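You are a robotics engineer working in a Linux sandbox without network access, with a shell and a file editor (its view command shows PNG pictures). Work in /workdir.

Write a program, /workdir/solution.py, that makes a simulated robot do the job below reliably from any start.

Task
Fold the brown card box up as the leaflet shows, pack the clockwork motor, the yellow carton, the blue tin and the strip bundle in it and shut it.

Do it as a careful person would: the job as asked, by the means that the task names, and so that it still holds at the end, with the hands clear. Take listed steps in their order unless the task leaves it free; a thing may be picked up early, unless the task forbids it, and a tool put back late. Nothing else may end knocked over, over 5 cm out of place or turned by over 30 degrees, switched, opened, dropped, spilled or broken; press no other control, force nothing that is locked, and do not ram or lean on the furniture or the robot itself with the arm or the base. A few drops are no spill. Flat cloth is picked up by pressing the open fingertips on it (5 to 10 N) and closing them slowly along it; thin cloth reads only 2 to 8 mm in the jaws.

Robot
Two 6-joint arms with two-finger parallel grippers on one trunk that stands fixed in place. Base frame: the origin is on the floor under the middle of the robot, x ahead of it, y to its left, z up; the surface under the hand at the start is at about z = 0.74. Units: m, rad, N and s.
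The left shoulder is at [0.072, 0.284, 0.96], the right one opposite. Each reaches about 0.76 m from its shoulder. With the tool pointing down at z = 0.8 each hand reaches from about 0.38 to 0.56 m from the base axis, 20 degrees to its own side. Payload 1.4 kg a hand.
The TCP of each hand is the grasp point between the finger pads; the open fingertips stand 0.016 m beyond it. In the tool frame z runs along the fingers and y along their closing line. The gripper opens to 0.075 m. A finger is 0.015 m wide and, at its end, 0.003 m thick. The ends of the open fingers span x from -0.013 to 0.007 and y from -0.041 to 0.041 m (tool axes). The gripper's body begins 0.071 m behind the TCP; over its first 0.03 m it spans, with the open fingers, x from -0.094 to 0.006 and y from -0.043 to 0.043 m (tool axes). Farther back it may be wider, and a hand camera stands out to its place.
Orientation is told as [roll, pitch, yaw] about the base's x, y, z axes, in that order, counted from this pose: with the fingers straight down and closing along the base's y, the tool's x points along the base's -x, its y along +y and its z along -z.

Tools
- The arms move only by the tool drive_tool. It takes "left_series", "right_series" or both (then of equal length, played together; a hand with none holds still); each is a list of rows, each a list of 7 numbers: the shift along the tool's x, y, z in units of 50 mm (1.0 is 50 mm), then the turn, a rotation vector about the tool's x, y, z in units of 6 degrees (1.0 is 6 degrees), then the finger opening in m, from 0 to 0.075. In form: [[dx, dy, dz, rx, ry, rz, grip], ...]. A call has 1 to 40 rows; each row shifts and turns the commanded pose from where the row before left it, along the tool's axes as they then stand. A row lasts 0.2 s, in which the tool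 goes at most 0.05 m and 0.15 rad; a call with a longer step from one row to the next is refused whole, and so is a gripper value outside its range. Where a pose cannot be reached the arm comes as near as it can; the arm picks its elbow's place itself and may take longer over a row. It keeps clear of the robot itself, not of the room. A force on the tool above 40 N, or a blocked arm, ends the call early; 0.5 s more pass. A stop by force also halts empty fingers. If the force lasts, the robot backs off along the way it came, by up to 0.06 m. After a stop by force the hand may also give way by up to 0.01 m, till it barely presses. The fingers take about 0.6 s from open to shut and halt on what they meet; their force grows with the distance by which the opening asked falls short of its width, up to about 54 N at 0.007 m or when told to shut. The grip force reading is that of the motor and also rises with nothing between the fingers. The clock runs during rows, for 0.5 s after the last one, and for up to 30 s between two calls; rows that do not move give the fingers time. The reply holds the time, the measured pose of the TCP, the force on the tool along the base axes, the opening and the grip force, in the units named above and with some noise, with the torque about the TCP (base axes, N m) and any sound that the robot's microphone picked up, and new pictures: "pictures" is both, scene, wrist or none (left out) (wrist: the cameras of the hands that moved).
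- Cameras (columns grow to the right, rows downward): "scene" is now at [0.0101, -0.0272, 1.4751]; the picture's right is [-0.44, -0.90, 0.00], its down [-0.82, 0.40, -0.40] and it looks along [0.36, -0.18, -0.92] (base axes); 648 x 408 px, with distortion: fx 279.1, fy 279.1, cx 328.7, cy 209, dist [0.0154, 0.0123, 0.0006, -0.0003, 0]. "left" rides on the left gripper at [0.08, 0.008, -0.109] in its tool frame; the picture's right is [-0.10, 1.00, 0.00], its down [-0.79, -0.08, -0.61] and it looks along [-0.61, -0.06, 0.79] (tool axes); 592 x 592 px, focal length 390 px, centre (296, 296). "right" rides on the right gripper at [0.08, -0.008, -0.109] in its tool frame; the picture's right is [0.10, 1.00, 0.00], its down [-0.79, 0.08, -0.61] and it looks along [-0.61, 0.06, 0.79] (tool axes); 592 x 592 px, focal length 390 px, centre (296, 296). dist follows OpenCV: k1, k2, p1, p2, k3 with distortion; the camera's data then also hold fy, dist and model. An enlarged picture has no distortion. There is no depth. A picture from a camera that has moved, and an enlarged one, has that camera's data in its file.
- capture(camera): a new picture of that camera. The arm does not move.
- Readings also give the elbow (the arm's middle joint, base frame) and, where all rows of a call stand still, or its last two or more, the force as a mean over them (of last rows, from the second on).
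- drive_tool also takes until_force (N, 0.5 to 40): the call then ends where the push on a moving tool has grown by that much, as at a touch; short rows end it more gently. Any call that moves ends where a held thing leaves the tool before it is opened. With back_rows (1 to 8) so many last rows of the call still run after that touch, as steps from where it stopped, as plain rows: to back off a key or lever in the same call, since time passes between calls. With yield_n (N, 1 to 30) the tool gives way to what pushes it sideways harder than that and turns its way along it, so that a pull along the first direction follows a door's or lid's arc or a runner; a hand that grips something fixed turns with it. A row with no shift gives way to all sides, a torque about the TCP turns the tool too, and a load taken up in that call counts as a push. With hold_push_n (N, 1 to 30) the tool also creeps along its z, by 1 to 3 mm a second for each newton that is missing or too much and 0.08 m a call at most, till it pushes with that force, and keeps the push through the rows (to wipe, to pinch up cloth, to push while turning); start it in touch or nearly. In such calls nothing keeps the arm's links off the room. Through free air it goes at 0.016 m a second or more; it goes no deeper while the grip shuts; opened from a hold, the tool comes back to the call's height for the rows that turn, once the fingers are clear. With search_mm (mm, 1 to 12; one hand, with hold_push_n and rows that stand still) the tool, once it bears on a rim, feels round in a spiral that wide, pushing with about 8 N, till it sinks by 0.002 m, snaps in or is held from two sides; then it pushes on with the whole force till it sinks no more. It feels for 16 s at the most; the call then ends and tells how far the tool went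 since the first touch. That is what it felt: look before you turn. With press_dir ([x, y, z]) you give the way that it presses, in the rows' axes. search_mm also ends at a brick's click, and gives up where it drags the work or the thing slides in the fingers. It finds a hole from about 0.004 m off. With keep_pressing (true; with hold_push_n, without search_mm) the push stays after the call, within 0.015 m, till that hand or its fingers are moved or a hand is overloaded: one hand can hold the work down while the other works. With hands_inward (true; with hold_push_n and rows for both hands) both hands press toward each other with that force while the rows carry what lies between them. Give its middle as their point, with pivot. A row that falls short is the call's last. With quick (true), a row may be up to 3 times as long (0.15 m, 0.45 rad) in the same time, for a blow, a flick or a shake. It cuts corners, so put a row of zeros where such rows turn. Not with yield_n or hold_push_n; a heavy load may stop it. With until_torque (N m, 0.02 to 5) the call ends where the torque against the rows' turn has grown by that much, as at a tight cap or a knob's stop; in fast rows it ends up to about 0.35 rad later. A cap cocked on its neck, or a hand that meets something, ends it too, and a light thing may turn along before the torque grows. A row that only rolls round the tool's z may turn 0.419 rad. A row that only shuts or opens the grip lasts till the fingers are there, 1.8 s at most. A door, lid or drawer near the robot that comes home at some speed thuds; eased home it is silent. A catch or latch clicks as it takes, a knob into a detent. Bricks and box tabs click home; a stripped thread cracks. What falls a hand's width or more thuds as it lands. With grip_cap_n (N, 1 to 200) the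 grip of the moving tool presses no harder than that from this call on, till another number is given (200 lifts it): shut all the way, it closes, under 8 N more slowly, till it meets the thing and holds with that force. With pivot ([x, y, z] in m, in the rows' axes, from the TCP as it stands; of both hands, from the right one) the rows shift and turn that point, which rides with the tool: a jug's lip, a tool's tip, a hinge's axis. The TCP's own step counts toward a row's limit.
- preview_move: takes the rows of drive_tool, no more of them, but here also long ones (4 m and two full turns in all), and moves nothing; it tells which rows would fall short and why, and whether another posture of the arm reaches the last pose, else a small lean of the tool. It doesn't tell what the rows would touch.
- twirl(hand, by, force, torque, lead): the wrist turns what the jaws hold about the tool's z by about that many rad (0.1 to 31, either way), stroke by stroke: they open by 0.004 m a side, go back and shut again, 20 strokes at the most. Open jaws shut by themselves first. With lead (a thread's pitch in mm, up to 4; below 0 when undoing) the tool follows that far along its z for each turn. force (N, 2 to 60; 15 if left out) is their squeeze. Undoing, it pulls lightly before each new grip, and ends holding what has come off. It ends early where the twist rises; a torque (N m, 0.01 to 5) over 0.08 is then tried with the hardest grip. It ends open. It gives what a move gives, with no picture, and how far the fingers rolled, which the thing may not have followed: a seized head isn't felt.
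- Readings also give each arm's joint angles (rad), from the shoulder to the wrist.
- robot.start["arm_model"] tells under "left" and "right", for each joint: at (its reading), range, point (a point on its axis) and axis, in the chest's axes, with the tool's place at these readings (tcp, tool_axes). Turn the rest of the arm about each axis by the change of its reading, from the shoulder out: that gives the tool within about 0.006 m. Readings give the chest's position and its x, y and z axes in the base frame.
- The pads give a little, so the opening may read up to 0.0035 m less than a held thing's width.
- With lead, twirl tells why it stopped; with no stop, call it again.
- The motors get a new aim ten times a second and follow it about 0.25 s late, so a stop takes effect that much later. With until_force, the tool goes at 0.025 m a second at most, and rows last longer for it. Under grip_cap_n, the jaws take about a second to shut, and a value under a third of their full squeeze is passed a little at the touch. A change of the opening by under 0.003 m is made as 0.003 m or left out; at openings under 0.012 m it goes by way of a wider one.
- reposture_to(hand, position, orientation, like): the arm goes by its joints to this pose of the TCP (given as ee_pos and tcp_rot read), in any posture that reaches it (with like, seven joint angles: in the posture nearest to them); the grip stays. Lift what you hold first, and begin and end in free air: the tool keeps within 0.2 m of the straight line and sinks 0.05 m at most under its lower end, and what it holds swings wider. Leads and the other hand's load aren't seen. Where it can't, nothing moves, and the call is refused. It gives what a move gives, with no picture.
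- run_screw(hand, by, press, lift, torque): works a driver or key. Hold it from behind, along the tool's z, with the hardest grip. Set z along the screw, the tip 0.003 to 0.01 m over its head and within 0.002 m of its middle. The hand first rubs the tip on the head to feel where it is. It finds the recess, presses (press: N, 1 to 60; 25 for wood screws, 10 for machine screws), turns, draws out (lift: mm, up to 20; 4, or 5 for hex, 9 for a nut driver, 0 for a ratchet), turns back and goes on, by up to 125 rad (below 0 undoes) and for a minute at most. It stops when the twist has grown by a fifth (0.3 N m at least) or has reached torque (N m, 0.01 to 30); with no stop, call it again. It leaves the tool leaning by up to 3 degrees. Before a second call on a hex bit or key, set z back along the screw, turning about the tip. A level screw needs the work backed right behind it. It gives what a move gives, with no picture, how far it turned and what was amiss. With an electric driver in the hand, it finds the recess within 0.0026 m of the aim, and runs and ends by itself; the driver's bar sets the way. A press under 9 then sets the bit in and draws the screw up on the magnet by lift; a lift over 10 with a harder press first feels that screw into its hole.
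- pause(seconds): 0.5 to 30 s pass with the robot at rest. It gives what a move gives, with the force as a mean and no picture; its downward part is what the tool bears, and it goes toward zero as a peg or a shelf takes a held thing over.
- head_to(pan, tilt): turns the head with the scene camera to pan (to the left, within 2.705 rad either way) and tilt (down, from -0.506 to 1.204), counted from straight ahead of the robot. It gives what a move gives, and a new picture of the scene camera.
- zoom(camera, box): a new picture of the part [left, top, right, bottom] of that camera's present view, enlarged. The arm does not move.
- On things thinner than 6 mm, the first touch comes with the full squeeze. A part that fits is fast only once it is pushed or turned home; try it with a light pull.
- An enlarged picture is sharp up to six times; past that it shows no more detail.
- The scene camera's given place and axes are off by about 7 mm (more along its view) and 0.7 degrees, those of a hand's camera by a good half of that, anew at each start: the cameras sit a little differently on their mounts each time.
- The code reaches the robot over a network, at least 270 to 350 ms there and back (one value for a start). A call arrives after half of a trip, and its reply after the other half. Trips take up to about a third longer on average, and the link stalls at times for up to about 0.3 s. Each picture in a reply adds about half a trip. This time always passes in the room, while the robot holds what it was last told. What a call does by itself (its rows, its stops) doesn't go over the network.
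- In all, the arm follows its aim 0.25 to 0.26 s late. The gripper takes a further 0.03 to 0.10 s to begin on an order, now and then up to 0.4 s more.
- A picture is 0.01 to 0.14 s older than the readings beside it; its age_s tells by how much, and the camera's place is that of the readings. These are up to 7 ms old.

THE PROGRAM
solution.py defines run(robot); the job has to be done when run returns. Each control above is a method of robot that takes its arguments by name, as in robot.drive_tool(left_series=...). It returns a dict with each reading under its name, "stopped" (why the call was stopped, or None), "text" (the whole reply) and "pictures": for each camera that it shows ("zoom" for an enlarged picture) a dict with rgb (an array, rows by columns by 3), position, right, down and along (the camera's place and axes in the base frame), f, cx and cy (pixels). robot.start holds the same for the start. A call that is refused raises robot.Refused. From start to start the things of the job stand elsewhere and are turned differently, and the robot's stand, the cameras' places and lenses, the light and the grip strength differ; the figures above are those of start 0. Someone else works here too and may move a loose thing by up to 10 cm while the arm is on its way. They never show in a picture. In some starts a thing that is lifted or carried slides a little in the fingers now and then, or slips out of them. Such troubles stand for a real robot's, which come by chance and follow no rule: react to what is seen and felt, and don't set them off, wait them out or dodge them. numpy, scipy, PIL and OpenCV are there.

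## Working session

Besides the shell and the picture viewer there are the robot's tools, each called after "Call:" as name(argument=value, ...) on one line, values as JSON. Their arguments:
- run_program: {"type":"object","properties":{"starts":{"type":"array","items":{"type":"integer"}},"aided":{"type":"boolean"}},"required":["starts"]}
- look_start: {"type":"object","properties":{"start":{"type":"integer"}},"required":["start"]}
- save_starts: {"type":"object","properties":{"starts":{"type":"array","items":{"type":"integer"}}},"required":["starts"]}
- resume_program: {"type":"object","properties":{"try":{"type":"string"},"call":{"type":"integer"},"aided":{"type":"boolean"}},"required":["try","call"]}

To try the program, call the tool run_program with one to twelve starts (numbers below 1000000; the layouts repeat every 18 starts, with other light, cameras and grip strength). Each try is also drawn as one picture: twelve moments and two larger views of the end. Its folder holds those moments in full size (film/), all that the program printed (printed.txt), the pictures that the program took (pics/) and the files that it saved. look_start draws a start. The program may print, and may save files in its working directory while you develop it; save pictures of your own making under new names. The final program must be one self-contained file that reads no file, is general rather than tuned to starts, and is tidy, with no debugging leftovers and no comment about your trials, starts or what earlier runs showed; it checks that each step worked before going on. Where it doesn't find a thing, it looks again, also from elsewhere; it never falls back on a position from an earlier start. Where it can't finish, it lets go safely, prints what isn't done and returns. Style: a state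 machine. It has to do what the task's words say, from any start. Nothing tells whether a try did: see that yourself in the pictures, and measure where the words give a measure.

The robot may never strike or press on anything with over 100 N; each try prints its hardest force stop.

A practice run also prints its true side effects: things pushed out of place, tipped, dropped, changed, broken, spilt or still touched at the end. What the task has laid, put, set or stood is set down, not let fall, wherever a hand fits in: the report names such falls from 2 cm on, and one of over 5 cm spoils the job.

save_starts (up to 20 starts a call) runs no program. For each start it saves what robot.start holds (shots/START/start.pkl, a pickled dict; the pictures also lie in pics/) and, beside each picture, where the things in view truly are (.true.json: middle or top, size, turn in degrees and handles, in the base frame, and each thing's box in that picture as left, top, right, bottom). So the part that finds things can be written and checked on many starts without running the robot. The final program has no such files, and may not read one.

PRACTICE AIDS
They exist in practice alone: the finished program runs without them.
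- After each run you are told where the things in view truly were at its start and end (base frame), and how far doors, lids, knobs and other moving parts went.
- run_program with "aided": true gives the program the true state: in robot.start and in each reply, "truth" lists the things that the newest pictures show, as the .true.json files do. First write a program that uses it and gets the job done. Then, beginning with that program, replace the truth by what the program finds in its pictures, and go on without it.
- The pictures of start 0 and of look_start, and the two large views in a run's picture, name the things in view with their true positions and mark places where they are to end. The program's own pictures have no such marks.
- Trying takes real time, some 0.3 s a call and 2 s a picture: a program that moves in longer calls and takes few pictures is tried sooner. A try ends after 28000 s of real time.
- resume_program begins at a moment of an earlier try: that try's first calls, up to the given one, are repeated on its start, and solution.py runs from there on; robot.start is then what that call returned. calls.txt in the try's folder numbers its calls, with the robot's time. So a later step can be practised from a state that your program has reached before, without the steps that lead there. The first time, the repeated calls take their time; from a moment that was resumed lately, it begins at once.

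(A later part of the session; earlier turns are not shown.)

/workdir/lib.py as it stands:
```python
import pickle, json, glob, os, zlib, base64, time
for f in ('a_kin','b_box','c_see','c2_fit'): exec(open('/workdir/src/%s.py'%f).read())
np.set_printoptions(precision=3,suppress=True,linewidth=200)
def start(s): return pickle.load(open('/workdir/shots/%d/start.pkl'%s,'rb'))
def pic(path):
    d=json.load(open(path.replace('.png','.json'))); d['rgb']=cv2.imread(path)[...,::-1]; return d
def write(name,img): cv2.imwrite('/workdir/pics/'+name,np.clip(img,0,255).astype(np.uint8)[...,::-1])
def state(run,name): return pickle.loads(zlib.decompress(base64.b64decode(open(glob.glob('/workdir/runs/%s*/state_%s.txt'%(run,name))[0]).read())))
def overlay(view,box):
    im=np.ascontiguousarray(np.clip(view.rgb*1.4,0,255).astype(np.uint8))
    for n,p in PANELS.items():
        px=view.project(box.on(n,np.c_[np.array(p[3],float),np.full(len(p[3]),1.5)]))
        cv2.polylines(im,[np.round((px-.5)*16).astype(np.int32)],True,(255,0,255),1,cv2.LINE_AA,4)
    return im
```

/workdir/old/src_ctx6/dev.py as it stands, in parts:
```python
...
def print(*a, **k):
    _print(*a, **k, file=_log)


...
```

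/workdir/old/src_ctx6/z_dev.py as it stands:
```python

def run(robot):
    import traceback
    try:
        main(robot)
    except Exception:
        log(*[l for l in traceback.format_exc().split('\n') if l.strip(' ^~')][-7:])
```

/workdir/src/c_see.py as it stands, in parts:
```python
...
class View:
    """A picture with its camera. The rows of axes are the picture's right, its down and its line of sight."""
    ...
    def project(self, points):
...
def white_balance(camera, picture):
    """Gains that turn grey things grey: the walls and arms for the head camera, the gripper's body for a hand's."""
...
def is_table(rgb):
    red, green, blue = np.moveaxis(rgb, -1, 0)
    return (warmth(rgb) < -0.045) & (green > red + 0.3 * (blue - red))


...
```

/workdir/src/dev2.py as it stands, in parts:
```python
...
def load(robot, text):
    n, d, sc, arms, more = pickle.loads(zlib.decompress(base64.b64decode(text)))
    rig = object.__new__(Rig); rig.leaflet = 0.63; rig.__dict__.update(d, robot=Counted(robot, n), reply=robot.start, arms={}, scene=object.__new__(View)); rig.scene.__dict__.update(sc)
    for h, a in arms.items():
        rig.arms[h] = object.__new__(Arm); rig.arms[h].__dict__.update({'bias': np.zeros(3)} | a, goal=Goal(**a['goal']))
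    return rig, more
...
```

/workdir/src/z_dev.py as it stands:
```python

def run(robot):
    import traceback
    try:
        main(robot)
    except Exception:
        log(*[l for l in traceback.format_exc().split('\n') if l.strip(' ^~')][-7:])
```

View /workdir/pics/a.png

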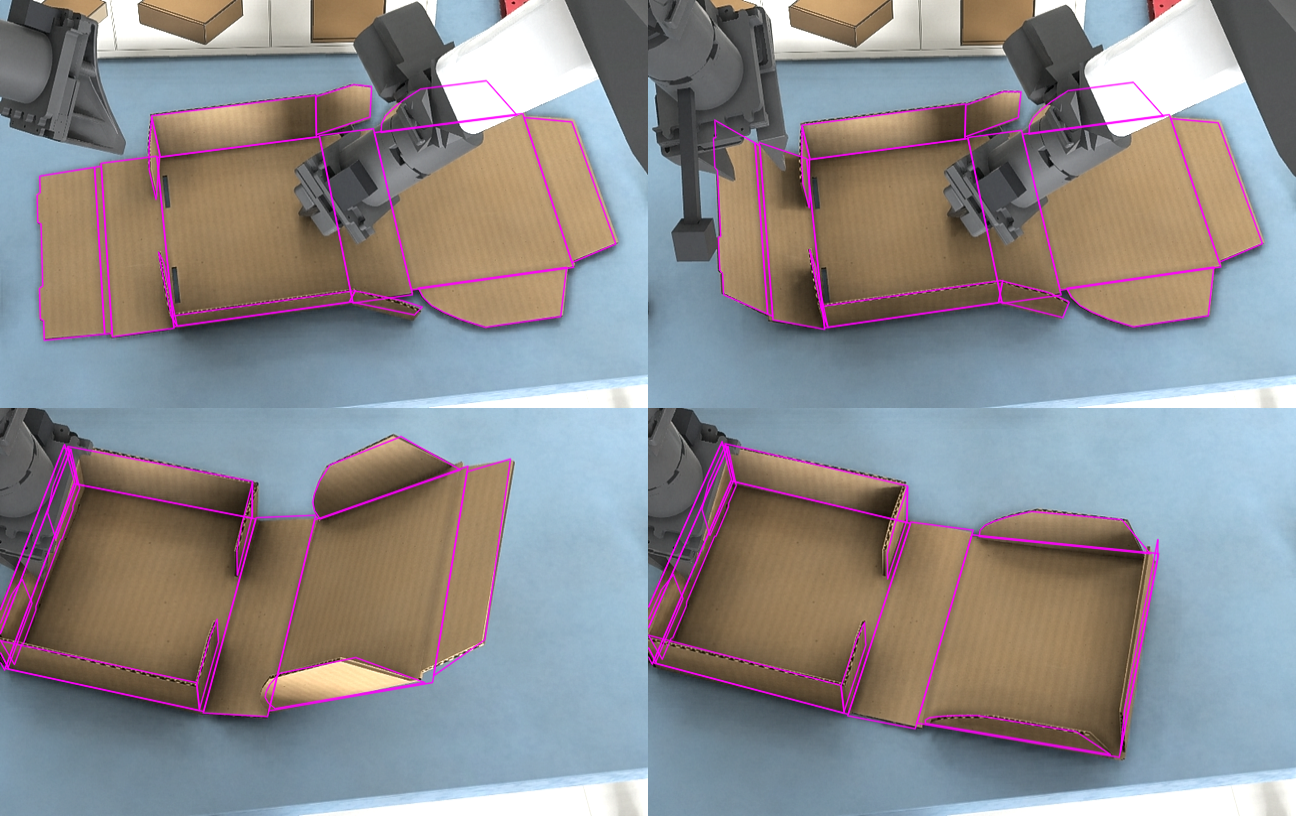

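```bash
cd /workdir && cat >> lib.py <<'E'
def things(s):
    d=json.load(open(f'/workdir/shots/{s}/pics/000_scene.true.json'))
    return {t['name']:t for t in (d if isinstance(d,list) else d.get('things',d.get('truth',[])))}
E
python3 - <<'E'
exec(open('lib.py').read())
from collections import defaultdict
C=defaultdict(list); crops=[]
for s in range(18):
    p=start(s)['pictures']['scene']; v=View(p,white_balance('scene',p)); T=things(s)
    tb=v.rgb[is_table(v.rgb)]; C['table'].append(np.median(tb,0))
    row=[]
    for k in ('clockwork motor','yellow carton','blue tin','strip bundle'):
        if k not in T: row.append(np.zeros((48,48,3))); continue
        u,w=v.project(np.array(T[k]['centre'])).astype(int); c=v.rgb[w-12:w+12,u-12:u+12]
        row.append(cv2.resize(c,(48,48),interpolation=cv2.INTER_NEAREST))
        px=c.reshape(-1,3); ch=px/(px.sum(1,keepdims=True)+10)
        sc={'c':ch[:,0],'y':-ch[:,2],'b':ch[:,2],'s':ch[:,1]}[k[0]]
        C[k].append(np.median(px[np.argsort(-sc)[:40 if k[0]!='s' else 16]],0))
        if s==1: print(k,T[k]['size'])
    crops.append(np.vstack(row))
for k,a in C.items():
    a=np.array(a); ch=a/(a.sum(1,keepdims=True)+10); print(k,np.percentile(ch,[10,50,90],axis=0).round(2).tolist(),np.percentile(a.sum(1),[0,50,100]).round())
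write('a.png',np.hstack(crops)*1.4)
E
```

```text
clockwork motor [0.064, 0.042, 0.022]
yellow carton [0.062, 0.042, 0.022]
blue tin [0.047, 0.047, 0.022]
strip bundle [0.089, 0.013, 0.017]
table [[0.27, 0.32, 0.36], [0.27, 0.33, 0.37], [0.28, 0.33, 0.37]] [219. 266. 359.]
clockwork motor [[0.43, 0.19, 0.2], [0.53, 0.21, 0.21], [0.56, 0.25, 0.25]] [ 80. 219. 296.]
yellow carton [[0.32, 0.31, 0.07], [0.46, 0.38, 0.11], [0.48, 0.38, 0.27]] [ 53. 149. 218.]
blue tin [[0.18, 0.27, 0.42], [0.19, 0.27, 0.48], [0.23, 0.3, 0.49]] [130. 166. 285.]
strip bundle [[0.23, 0.4, 0.26], [0.25, 0.41, 0.28], [0.27, 0.42, 0.29]] [ 70. 158. 225.]
```

View /workdir/pics/a.png

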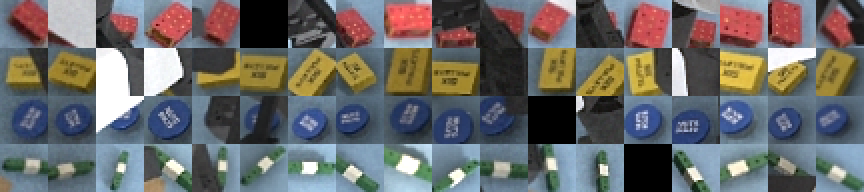

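```bash
cd /workdir && ls -la . src old && cat mk2.sh && wc -l src/*
```

```text
.:
total 144
drwxr-xr-x  9 agent agent  4096 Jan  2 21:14 .
drwxr-xr-x 22 root  root   4096 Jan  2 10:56 ..
drwxr-xr-x  2 agent agent  4096 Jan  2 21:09 __pycache__
-rw-r--r--  1 agent agent  1319 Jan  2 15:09 dry.py
-rw-r--r--  1 agent agent  2115 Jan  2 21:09 e2.py
-rwxr-xr-x  1 agent agent   286 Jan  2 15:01 last.sh
-rw-r--r--  1 agent agent  1150 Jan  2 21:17 lib.py
-rwxr-xr-x  1 agent agent   411 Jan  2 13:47 mk2.sh
-rw-r--r--  1 agent agent   558 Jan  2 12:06 mont.py
drwxr-xr-x  3 agent agent  4096 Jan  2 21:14 old
drwxr-xr-x  2 agent agent  4096 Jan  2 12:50 pics
drwxr-xr-x 70 agent agent  4096 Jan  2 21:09 runs
drwxr-xr-x 20 agent agent  4096 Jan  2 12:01 shots
-rw-r--r--  1 agent agent 66081 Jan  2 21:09 solution.py
drwxr-xr-x  2 agent agent  4096 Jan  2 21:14 src
drwxr-xr-x  3 agent agent  4096 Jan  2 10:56 start0
-rw-r--r--  1 agent agent  1509 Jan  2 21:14 t1.py

old:
total 76
drwxr-xr-x 3 agent agent 4096 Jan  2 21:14 .
drwxr-xr-x 9 agent agent 4096 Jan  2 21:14 ..
-rw-r--r-- 1 agent agent 4321 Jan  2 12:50 cal.py
-rw-r--r-- 1 agent agent  347 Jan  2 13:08 e1.py
-rw-r--r-- 1 agent agent 1000 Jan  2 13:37 e3.py
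-rw-r--r-- 1 agent agent 3213 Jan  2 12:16 fitcol.py
-rw-r--r-- 1 agent agent 1008 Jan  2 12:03 geo.py
-rwxr-xr-x 1 agent agent   87 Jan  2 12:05 mk.sh
-rw-r--r-- 1 agent agent 1892 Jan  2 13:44 s1.py
-rw-r--r-- 1 agent agent 1517 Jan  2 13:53 s2.py
-rw-r--r-- 1 agent agent 1188 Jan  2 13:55 s3.py
-rw-r--r-- 1 agent agent 1669 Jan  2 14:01 s4.py
-rw-r--r-- 1 agent agent 1821 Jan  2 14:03 s5.py
-rw-r--r-- 1 agent agent 1494 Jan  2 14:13 s6.py
-rw-r--r-- 1 agent agent 2115 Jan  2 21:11 s7.py
drwxr-xr-x 2 agent agent 4096 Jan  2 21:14 src_ctx6
-rw-r--r-- 1 agent agent  740 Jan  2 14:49 t.py
-rw-r--r-- 1 agent agent 1074 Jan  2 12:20 top.py

src:
total 96
drwxr-xr-x 2 agent agent  4096 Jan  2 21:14 .
drwxr-xr-x 9 agent agent  4096 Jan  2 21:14 ..
-rw-r--r-- 1 agent agent  6107 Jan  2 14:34 a_kin.py
-rw-r--r-- 1 agent agent  4233 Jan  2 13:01 b_box.py
-rw-r--r-- 1 agent agent  5886 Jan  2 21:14 c2_fit.py
-rw-r--r-- 1 agent agent  8004 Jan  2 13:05 c_see.py
-rw-r--r-- 1 agent agent  5709 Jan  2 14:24 d2_plan.py
-rw-r--r-- 1 agent agent 11048 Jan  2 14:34 d_arm.py
-rw-r--r-- 1 agent agent  6690 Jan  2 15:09 dev2.py
-rw-r--r-- 1 agent agent  7669 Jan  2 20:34 e_back.py
-rw-r--r-- 1 agent agent  7298 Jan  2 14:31 e_fold.py
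-rw-r--r-- 1 agent agent  4119 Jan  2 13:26 e_start.py
-rw-r--r-- 1 agent agent   174 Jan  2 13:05 z_dev.py
#!/bin/bash
# mk2.sh exp.py [run state]
cd /workdir; cat src/a_kin.py src/b_box.py src/c_see.py src/d_arm.py src/d2_plan.py src/dev2.py src/e_*.py $1 src/z_dev.py > solution.py
if [ -n "$2" ]; then echo "STATE = '$(cat runs/$2*/state_$3.txt)'" >> solution.py; echo "$(basename runs/$2*) $(grep "== $3 " runs/$2*/log.txt | tail -1)"; else echo "STATE = None" >> solution.py; fi
python3 -m py_compile solution.py
  150 src/a_kin.py
   97 src/b_box.py
  108 src/c2_fit.py
  165 src/c_see.py
  122 src/d2_plan.py
  217 src/d_arm.py
   98 src/dev2.py
  115 src/e_back.py
  106 src/e_fold.py
   84 src/e_start.py
    7 src/z_dev.py
 1269 total
```

```bash
cd /workdir && cat src/a_kin.py src/b_box.py
```

```text
import re

import cv2
import numpy as np
from scipy import ndimage
from scipy.optimize import least_squares
from scipy.spatial.distance import cdist
from scipy.spatial.transform import Rotation as Rot

# ---------------------------------------------------------------- arm model

HANDS = ('left', 'right')
SIDE = {'left': 1.0, 'right': -1.0}
TABLE = 0.74
UPPER, FORE, FORE_BEND, WRIST, HAND, OFFSET, TIP = 0.264, 0.2522, 0.2402, 0.0739, 0.1665, 0.044, 0.016
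Q_LOW = np.array([-2.583, -1.535, 0.035, -1.535, 0.035, -2.059])
Q_HIGH = np.array([3.019, 2.059, 3.054, 1.535, 3.106, 2.059])
STIFFNESS = np.array([75.0, 75.0, 75.0, 10.5, 10.5, 10.5])
FLEX = np.array([1.0, 1.0, 1.5, 10.0, 10.0, 10.0]) / 1000
DOWN = np.diag([-1.0, 1.0, -1.0])
X, Y, Z = np.eye(3)


def unit(v):
    v = np.asarray(v, float)
    return v / np.linalg.norm(v)


def rot(axis, angle):
    x, y, z = unit(axis)
    K = np.array([[0, -z, y], [z, 0, -x], [-y, x, 0]])
    return np.eye(3) + np.sin(angle) * K + (1 - np.cos(angle)) * K @ K


def turn(axis, degrees):
    return rot(axis, np.radians(degrees))


def rotvec(R):
    return Rot.from_matrix(R).as_rotvec()


def matrix(v):
    return Rot.from_rotvec(v).as_matrix()


def fk(hand, q):
    """Fingertip position, tool axes, and the joints' places and axes."""
    s = SIDE[hand]
    out = np.array([np.cos(q[0]), -s * np.sin(q[0]), 0.0])
    across = np.array([-out[1], out[0], 0.0])

    def link(angle):
        return out * np.sin(angle) + Z * np.cos(angle)

    shoulder = np.array([0.06, 0.3 * s, 0.96]) + 0.02 * out
    elbow = shoulder + UPPER * link(q[1])
    wrist = elbow + FORE * link(q[1] + q[2] - FORE_BEND)
    pitch = q[1] + q[2] + q[3]
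    knuckle = wrist + WRIST * link(pitch)
    R = np.column_stack([link(pitch + np.pi / 2), across, link(pitch)])
    axes = [-s * Z, across, across, across, -s * R[:, 0]]
    R = R @ rot(X, -s * (q[4] - np.pi / 2)) @ rot(Z, -s * q[5])
    places = np.array([shoulder - 0.02 * out, shoulder, elbow, wrist, knuckle, knuckle])
    return knuckle + (HAND + TIP) * R[:, 2] + OFFSET * R[:, 0], R, places, np.array(axes + [-s * R[:, 2]])


def ik(hand, p, R):
    """Joint angles for a fingertip pose and the least room left to a joint's end (below 0: out of reach)."""
    s = SIDE[hand]
    z = R[:, 2]
    knuckle = p - (HAND + TIP) * z - OFFSET * R[:, 0] - np.array([0.06, 0.3 * s, 0.96])
    azimuth = np.arctan2(knuckle[1], knuckle[0])
    out = np.array([np.cos(azimuth), np.sin(azimuth), 0.0])
    across = np.array([-out[1], out[0], 0.0])
    pitch = np.arctan2(z @ out, z[2]) % (2 * np.pi)
    lean = np.arcsin(np.clip(-z @ across, -1, 1))
    frame = np.column_stack([out * np.cos(pitch) - Z * np.sin(pitch), across, out * np.sin(pitch) + Z * np.cos(pitch)])
    rest = (frame @ rot(X, lean)).T @ R
    a = knuckle @ out - 0.02 - WRIST * np.sin(pitch)
    b = knuckle[2] - WRIST * np.cos(pitch)
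    c = (a * a + b * b - UPPER ** 2 - FORE ** 2) / (2 * UPPER * FORE)
    bend = np.arccos(np.clip(c, -1, 1))
    lift = np.arctan2(a, b) - np.arctan2(FORE * np.sin(bend), UPPER + FORE * np.cos(bend))
    q = np.array([-s * azimuth, lift, bend + FORE_BEND, pitch - lift - bend - FORE_BEND, np.pi / 2 - s * lean,
                  -s * np.arctan2(rest[1, 0], rest[0, 0])])
    return q, min((q - Q_LOW).min(), (Q_HIGH - q).min(), bend - 0.15 if c < 1 else 0.85 - c)


def jacobian(hand, q):
    p, _, places, axes = fk(hand, q)
    return np.vstack([np.cross(axes, p - places).T, axes.T])


def holding_torque(hand, q):
    """Joint torques that bear the arm's own weight."""
    p, R, places, axes = fk(hand, q)
    masses = [(1, 1.5, (places[1] + places[2]) / 2), (2, 1.0, (places[2] + places[3]) / 2),
              (3, 0.85, places[4]), (5, 0.8, p + R @ [-0.03, 0, -0.126])]
    torque = np.zeros(6)
    for last, mass, middle in masses:
        torque[:last + 1] += 9.81 * mass * np.cross(axes, middle - places)[:last + 1, 2]
    return torque


# Capsules round the links: link, two ends and radius (mm). Link 3 is the hand, link 4 a finger.
LINKS = [(0, (0, 0, 0), (0, 0, 264), 45), (0, (0, 0, 250), (0, 0, 264), 90), (1, (-61, -8, 36), (6, 5, 242), 37), (2, (0, -9, -17), (-9, 0, 8), 49),
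         (2, (-69, 0, 73), (5, 0, 62), 35), (3, (-44, 0, -166), (-44, 0, -126), 28), (3, (-84, -42, -102), (-84, 42, -116), 10),
         (3, (-5, -38, -106), (-5, 38, -106), 10), (3, (83, 0, -143), (-20, 0, -144), 6), (3, (84, 0, -126), (95, 0, -140), 14),
         (4, (0, 0, -2), (0, 14, -78), 6), (4, (-6, 0, -6), (-66, 10, -84), 6)]


def capsules(hand, q, opening):
    p, R, places, axes = fk(hand, q)
    frames = []
    for a, b in zip(places[1:4], places[2:5]):
        z = unit(b - a)
        frames.append((a, np.column_stack([np.cross(axes[1], z), axes[1], z])))
    frames.append((p, R))
    out = []
    for link, a, b, radius in LINKS:
        for m in (1, -1) if link == 4 else (1,):
            origin, M = frames[min(link, 3)]
            origin = origin + (link == 4) * m * opening / 2 * M[:, 1]
            out.append(np.r_[origin + M @ np.multiply(a, (1, m, 1)) / 1000, origin + M @ np.multiply(b, (1, m, 1)) / 1000, radius / 1000])
    return np.array(out)


def clearance(one, two):
    d1, d2 = (one[:, 3:6] - one[:, :3])[:, None], (two[:, 3:6] - two[:, :3])[None]
    r = one[:, None, :3] - two[None, :, :3]
    a, e = (d1 * d1).sum(-1), (d2 * d2).sum(-1)
    f, c, b = (d2 * r).sum(-1), (d1 * r).sum(-1), (d1 * d2).sum(-1)
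    s = np.clip((b * f - c * e) / (a * e - b * b + 1e-14), 0, 1)
    t = np.clip((b * s + f) / e, 0, 1)
    s = np.clip((b * t - c) / a, 0, 1)
    return (np.linalg.norm(r + d1 * s[..., None] - d2 * t[..., None], axis=-1) - one[:, None, 6] - two[None, :, 6]).min()


def beads(parts, count=5):
    """Capsules as rows of spheres: middles and radii."""
    t = np.linspace(0, 1, count)[:, None, None]
    return (parts[:, :3] * (1 - t) + parts[:, 3:6] * t).reshape(-1, 3), np.tile(parts[:, 6], count)


def body_clearance(parts):
    middles, radii = beads(parts[2:])
    return (np.hypot(np.maximum(middles[:, 0] - 0.165, 0), np.maximum(middles[:, 2] - 0.878, 0)) - radii).min()


# ---------------------------------------------------------------- box model
# Box axes (mm): origin on the table under the middle of the base, y toward the lid, z up.

CARD = 3.0


def mirrored(points):
    return points + [(-x, y) for x, y in points[::-1]]


def make_panels():
    """Each panel's parent, a point on its crease, the crease's axis and its outline on the flat blank."""
    panels = {
        'base': (None, (0, 0), (1, 0), mirrored([(91.5, -81.5), (91.5, 81.5)])),
        'front': ('base', (0, -81.5), (-1, 0), mirrored([(93, -136.7), (93, -81.5)])),
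        'top': ('front', (0, -136.7), (-1, 0), mirrored([(89.4, -143.3), (89.4, -136.7)])),
        'inner': ('top', (0, -143.3), (-1, 0), mirrored([(33, -197), (35, -200), (66, -200), (68, -197), (87.2, -197), (89.3, -143.3)])),
        'back': ('base', (0, 81.5), (1, 0), mirrored([(92.8, 81.5), (92.8, 136.7)])),
        'lid': ('back', (0, 136.7), (1, 0), mirrored([(88, 136.7), (88, 289.7)])),
        'flap': ('lid', (0, 289.7), (1, 0), mirrored([(83, 289.7), (70.4, 335.8)])),
    }
    side = [(91.5, -78.3), (146.8, -78.3), (146.8, 78.3), (91.5, 78.3)]
    ear = [(94.8, 78.3), (145, 78.3), (145, 118.5), (135.4, 138), (94.8, 138)]
    wing = [(87, 143.3), (97, 145.8), (106, 151.5), (113.7, 160.4), (123, 173.8), (134, 194.2), (134, 263.8), (87, 283.3)]
    for s, name in ((1, 'near'), (-1, 'far')):
        panels[name] = ('base', (s * 91.5, 0), (0, -s), [(s * x, y) for x, y in side[::s]])
        panels[name + ' back ear'] = (name, (0, 78.3), (1, 0), [(s * x, y) for x, y in ear[::s]])
        panels[name + ' front ear'] = (name, (0, -78.3), (-1, 0), [(s * x, -y) for x, y in ear[::-s]])
        panels[name + ' wing'] = ('lid', (s * 87, 0), (0, -s), [(s * x, y) for x, y in wing[::s]])
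    return panels


PANELS = make_panels()


def inside(polygon, points):
    a = np.asarray(polygon, float)
    b = np.roll(a, -1, 0)
    x, y = points[:, :1], points[:, 1:2]
    crossing = ((a[:, 1] > y) != (b[:, 1] > y)) & (x < a[:, 0] + (y - a[:, 1]) * (b - a)[:, 0] / ((b - a)[:, 1] + 1e-9))
    return crossing.sum(1) % 2 == 1


def cut_edges(name, step=5.0):
    """Points along a panel's cut edges on the flat blank, with their outward normals."""
    corners = np.array(PANELS[name][3], float)
    points, normals = [], []
    for a, b in zip(corners, np.roll(corners, -1, 0)):
        length = np.linalg.norm(b - a)
        along = (b - a) / length
        for s in np.arange(2.5, length - 2, step):
            points.append(a + s * along)
            normals.append((along[1], -along[0]))
    points, normals = np.reshape(points, (-1, 2)), np.reshape(normals, (-1, 2))
    joined = np.any([inside(panel[3], points + 0.8 * normals) for panel in PANELS.values()], 0)
    return points[~joined], normals[~joined]


EDGES = {name: cut_edges(name) for name in PANELS}


class Box:
    """Where the box stands and how far each crease is folded (degrees)."""

    def __init__(self, x, y, yaw, angles=None):
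        self.pose = np.array([x, y, yaw], float)
        self.origin = np.array([x, y, TABLE])
        self.R = turn(Z, yaw)
        self.angles = dict.fromkeys(PANELS, 0.0) | (angles or {})

    def folded(self, angles):
        return Box(*self.pose, self.angles | angles)

    def at(self, x, y, z):
        return self.origin + self.R @ [x, y, z] / 1000

    def local(self, p):
        return (p - self.origin) @ self.R * 1000

    def frame(self, name):
        """Rotation and shift that take a panel's points from the flat blank (m) to the room."""
        parent, pivot, axis, _ = PANELS[name]
        if parent is None:
            return self.R, self.origin
        R, shift = self.frame(parent)
        fold, pivot = turn([*axis, 0], self.angles[name]), np.array([*pivot, CARD / 2]) / 1000
        return R @ fold, shift + R @ (pivot - fold @ pivot)

    def on(self, name, points):
        R, shift = self.frame(name)
        return np.asarray(points, float) @ R.T / 1000 + shift

    def tool(self, yaw, about_x=0.0, about_y=0.0):
        """Tool axes: fingers down, camera on the box's +x, turned by yaw, then tilted about the box's axes."""
        return self.R @ turn(Y, about_y) @ turn(X, about_x) @ turn(Z, yaw + 180) @ DOWN
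```

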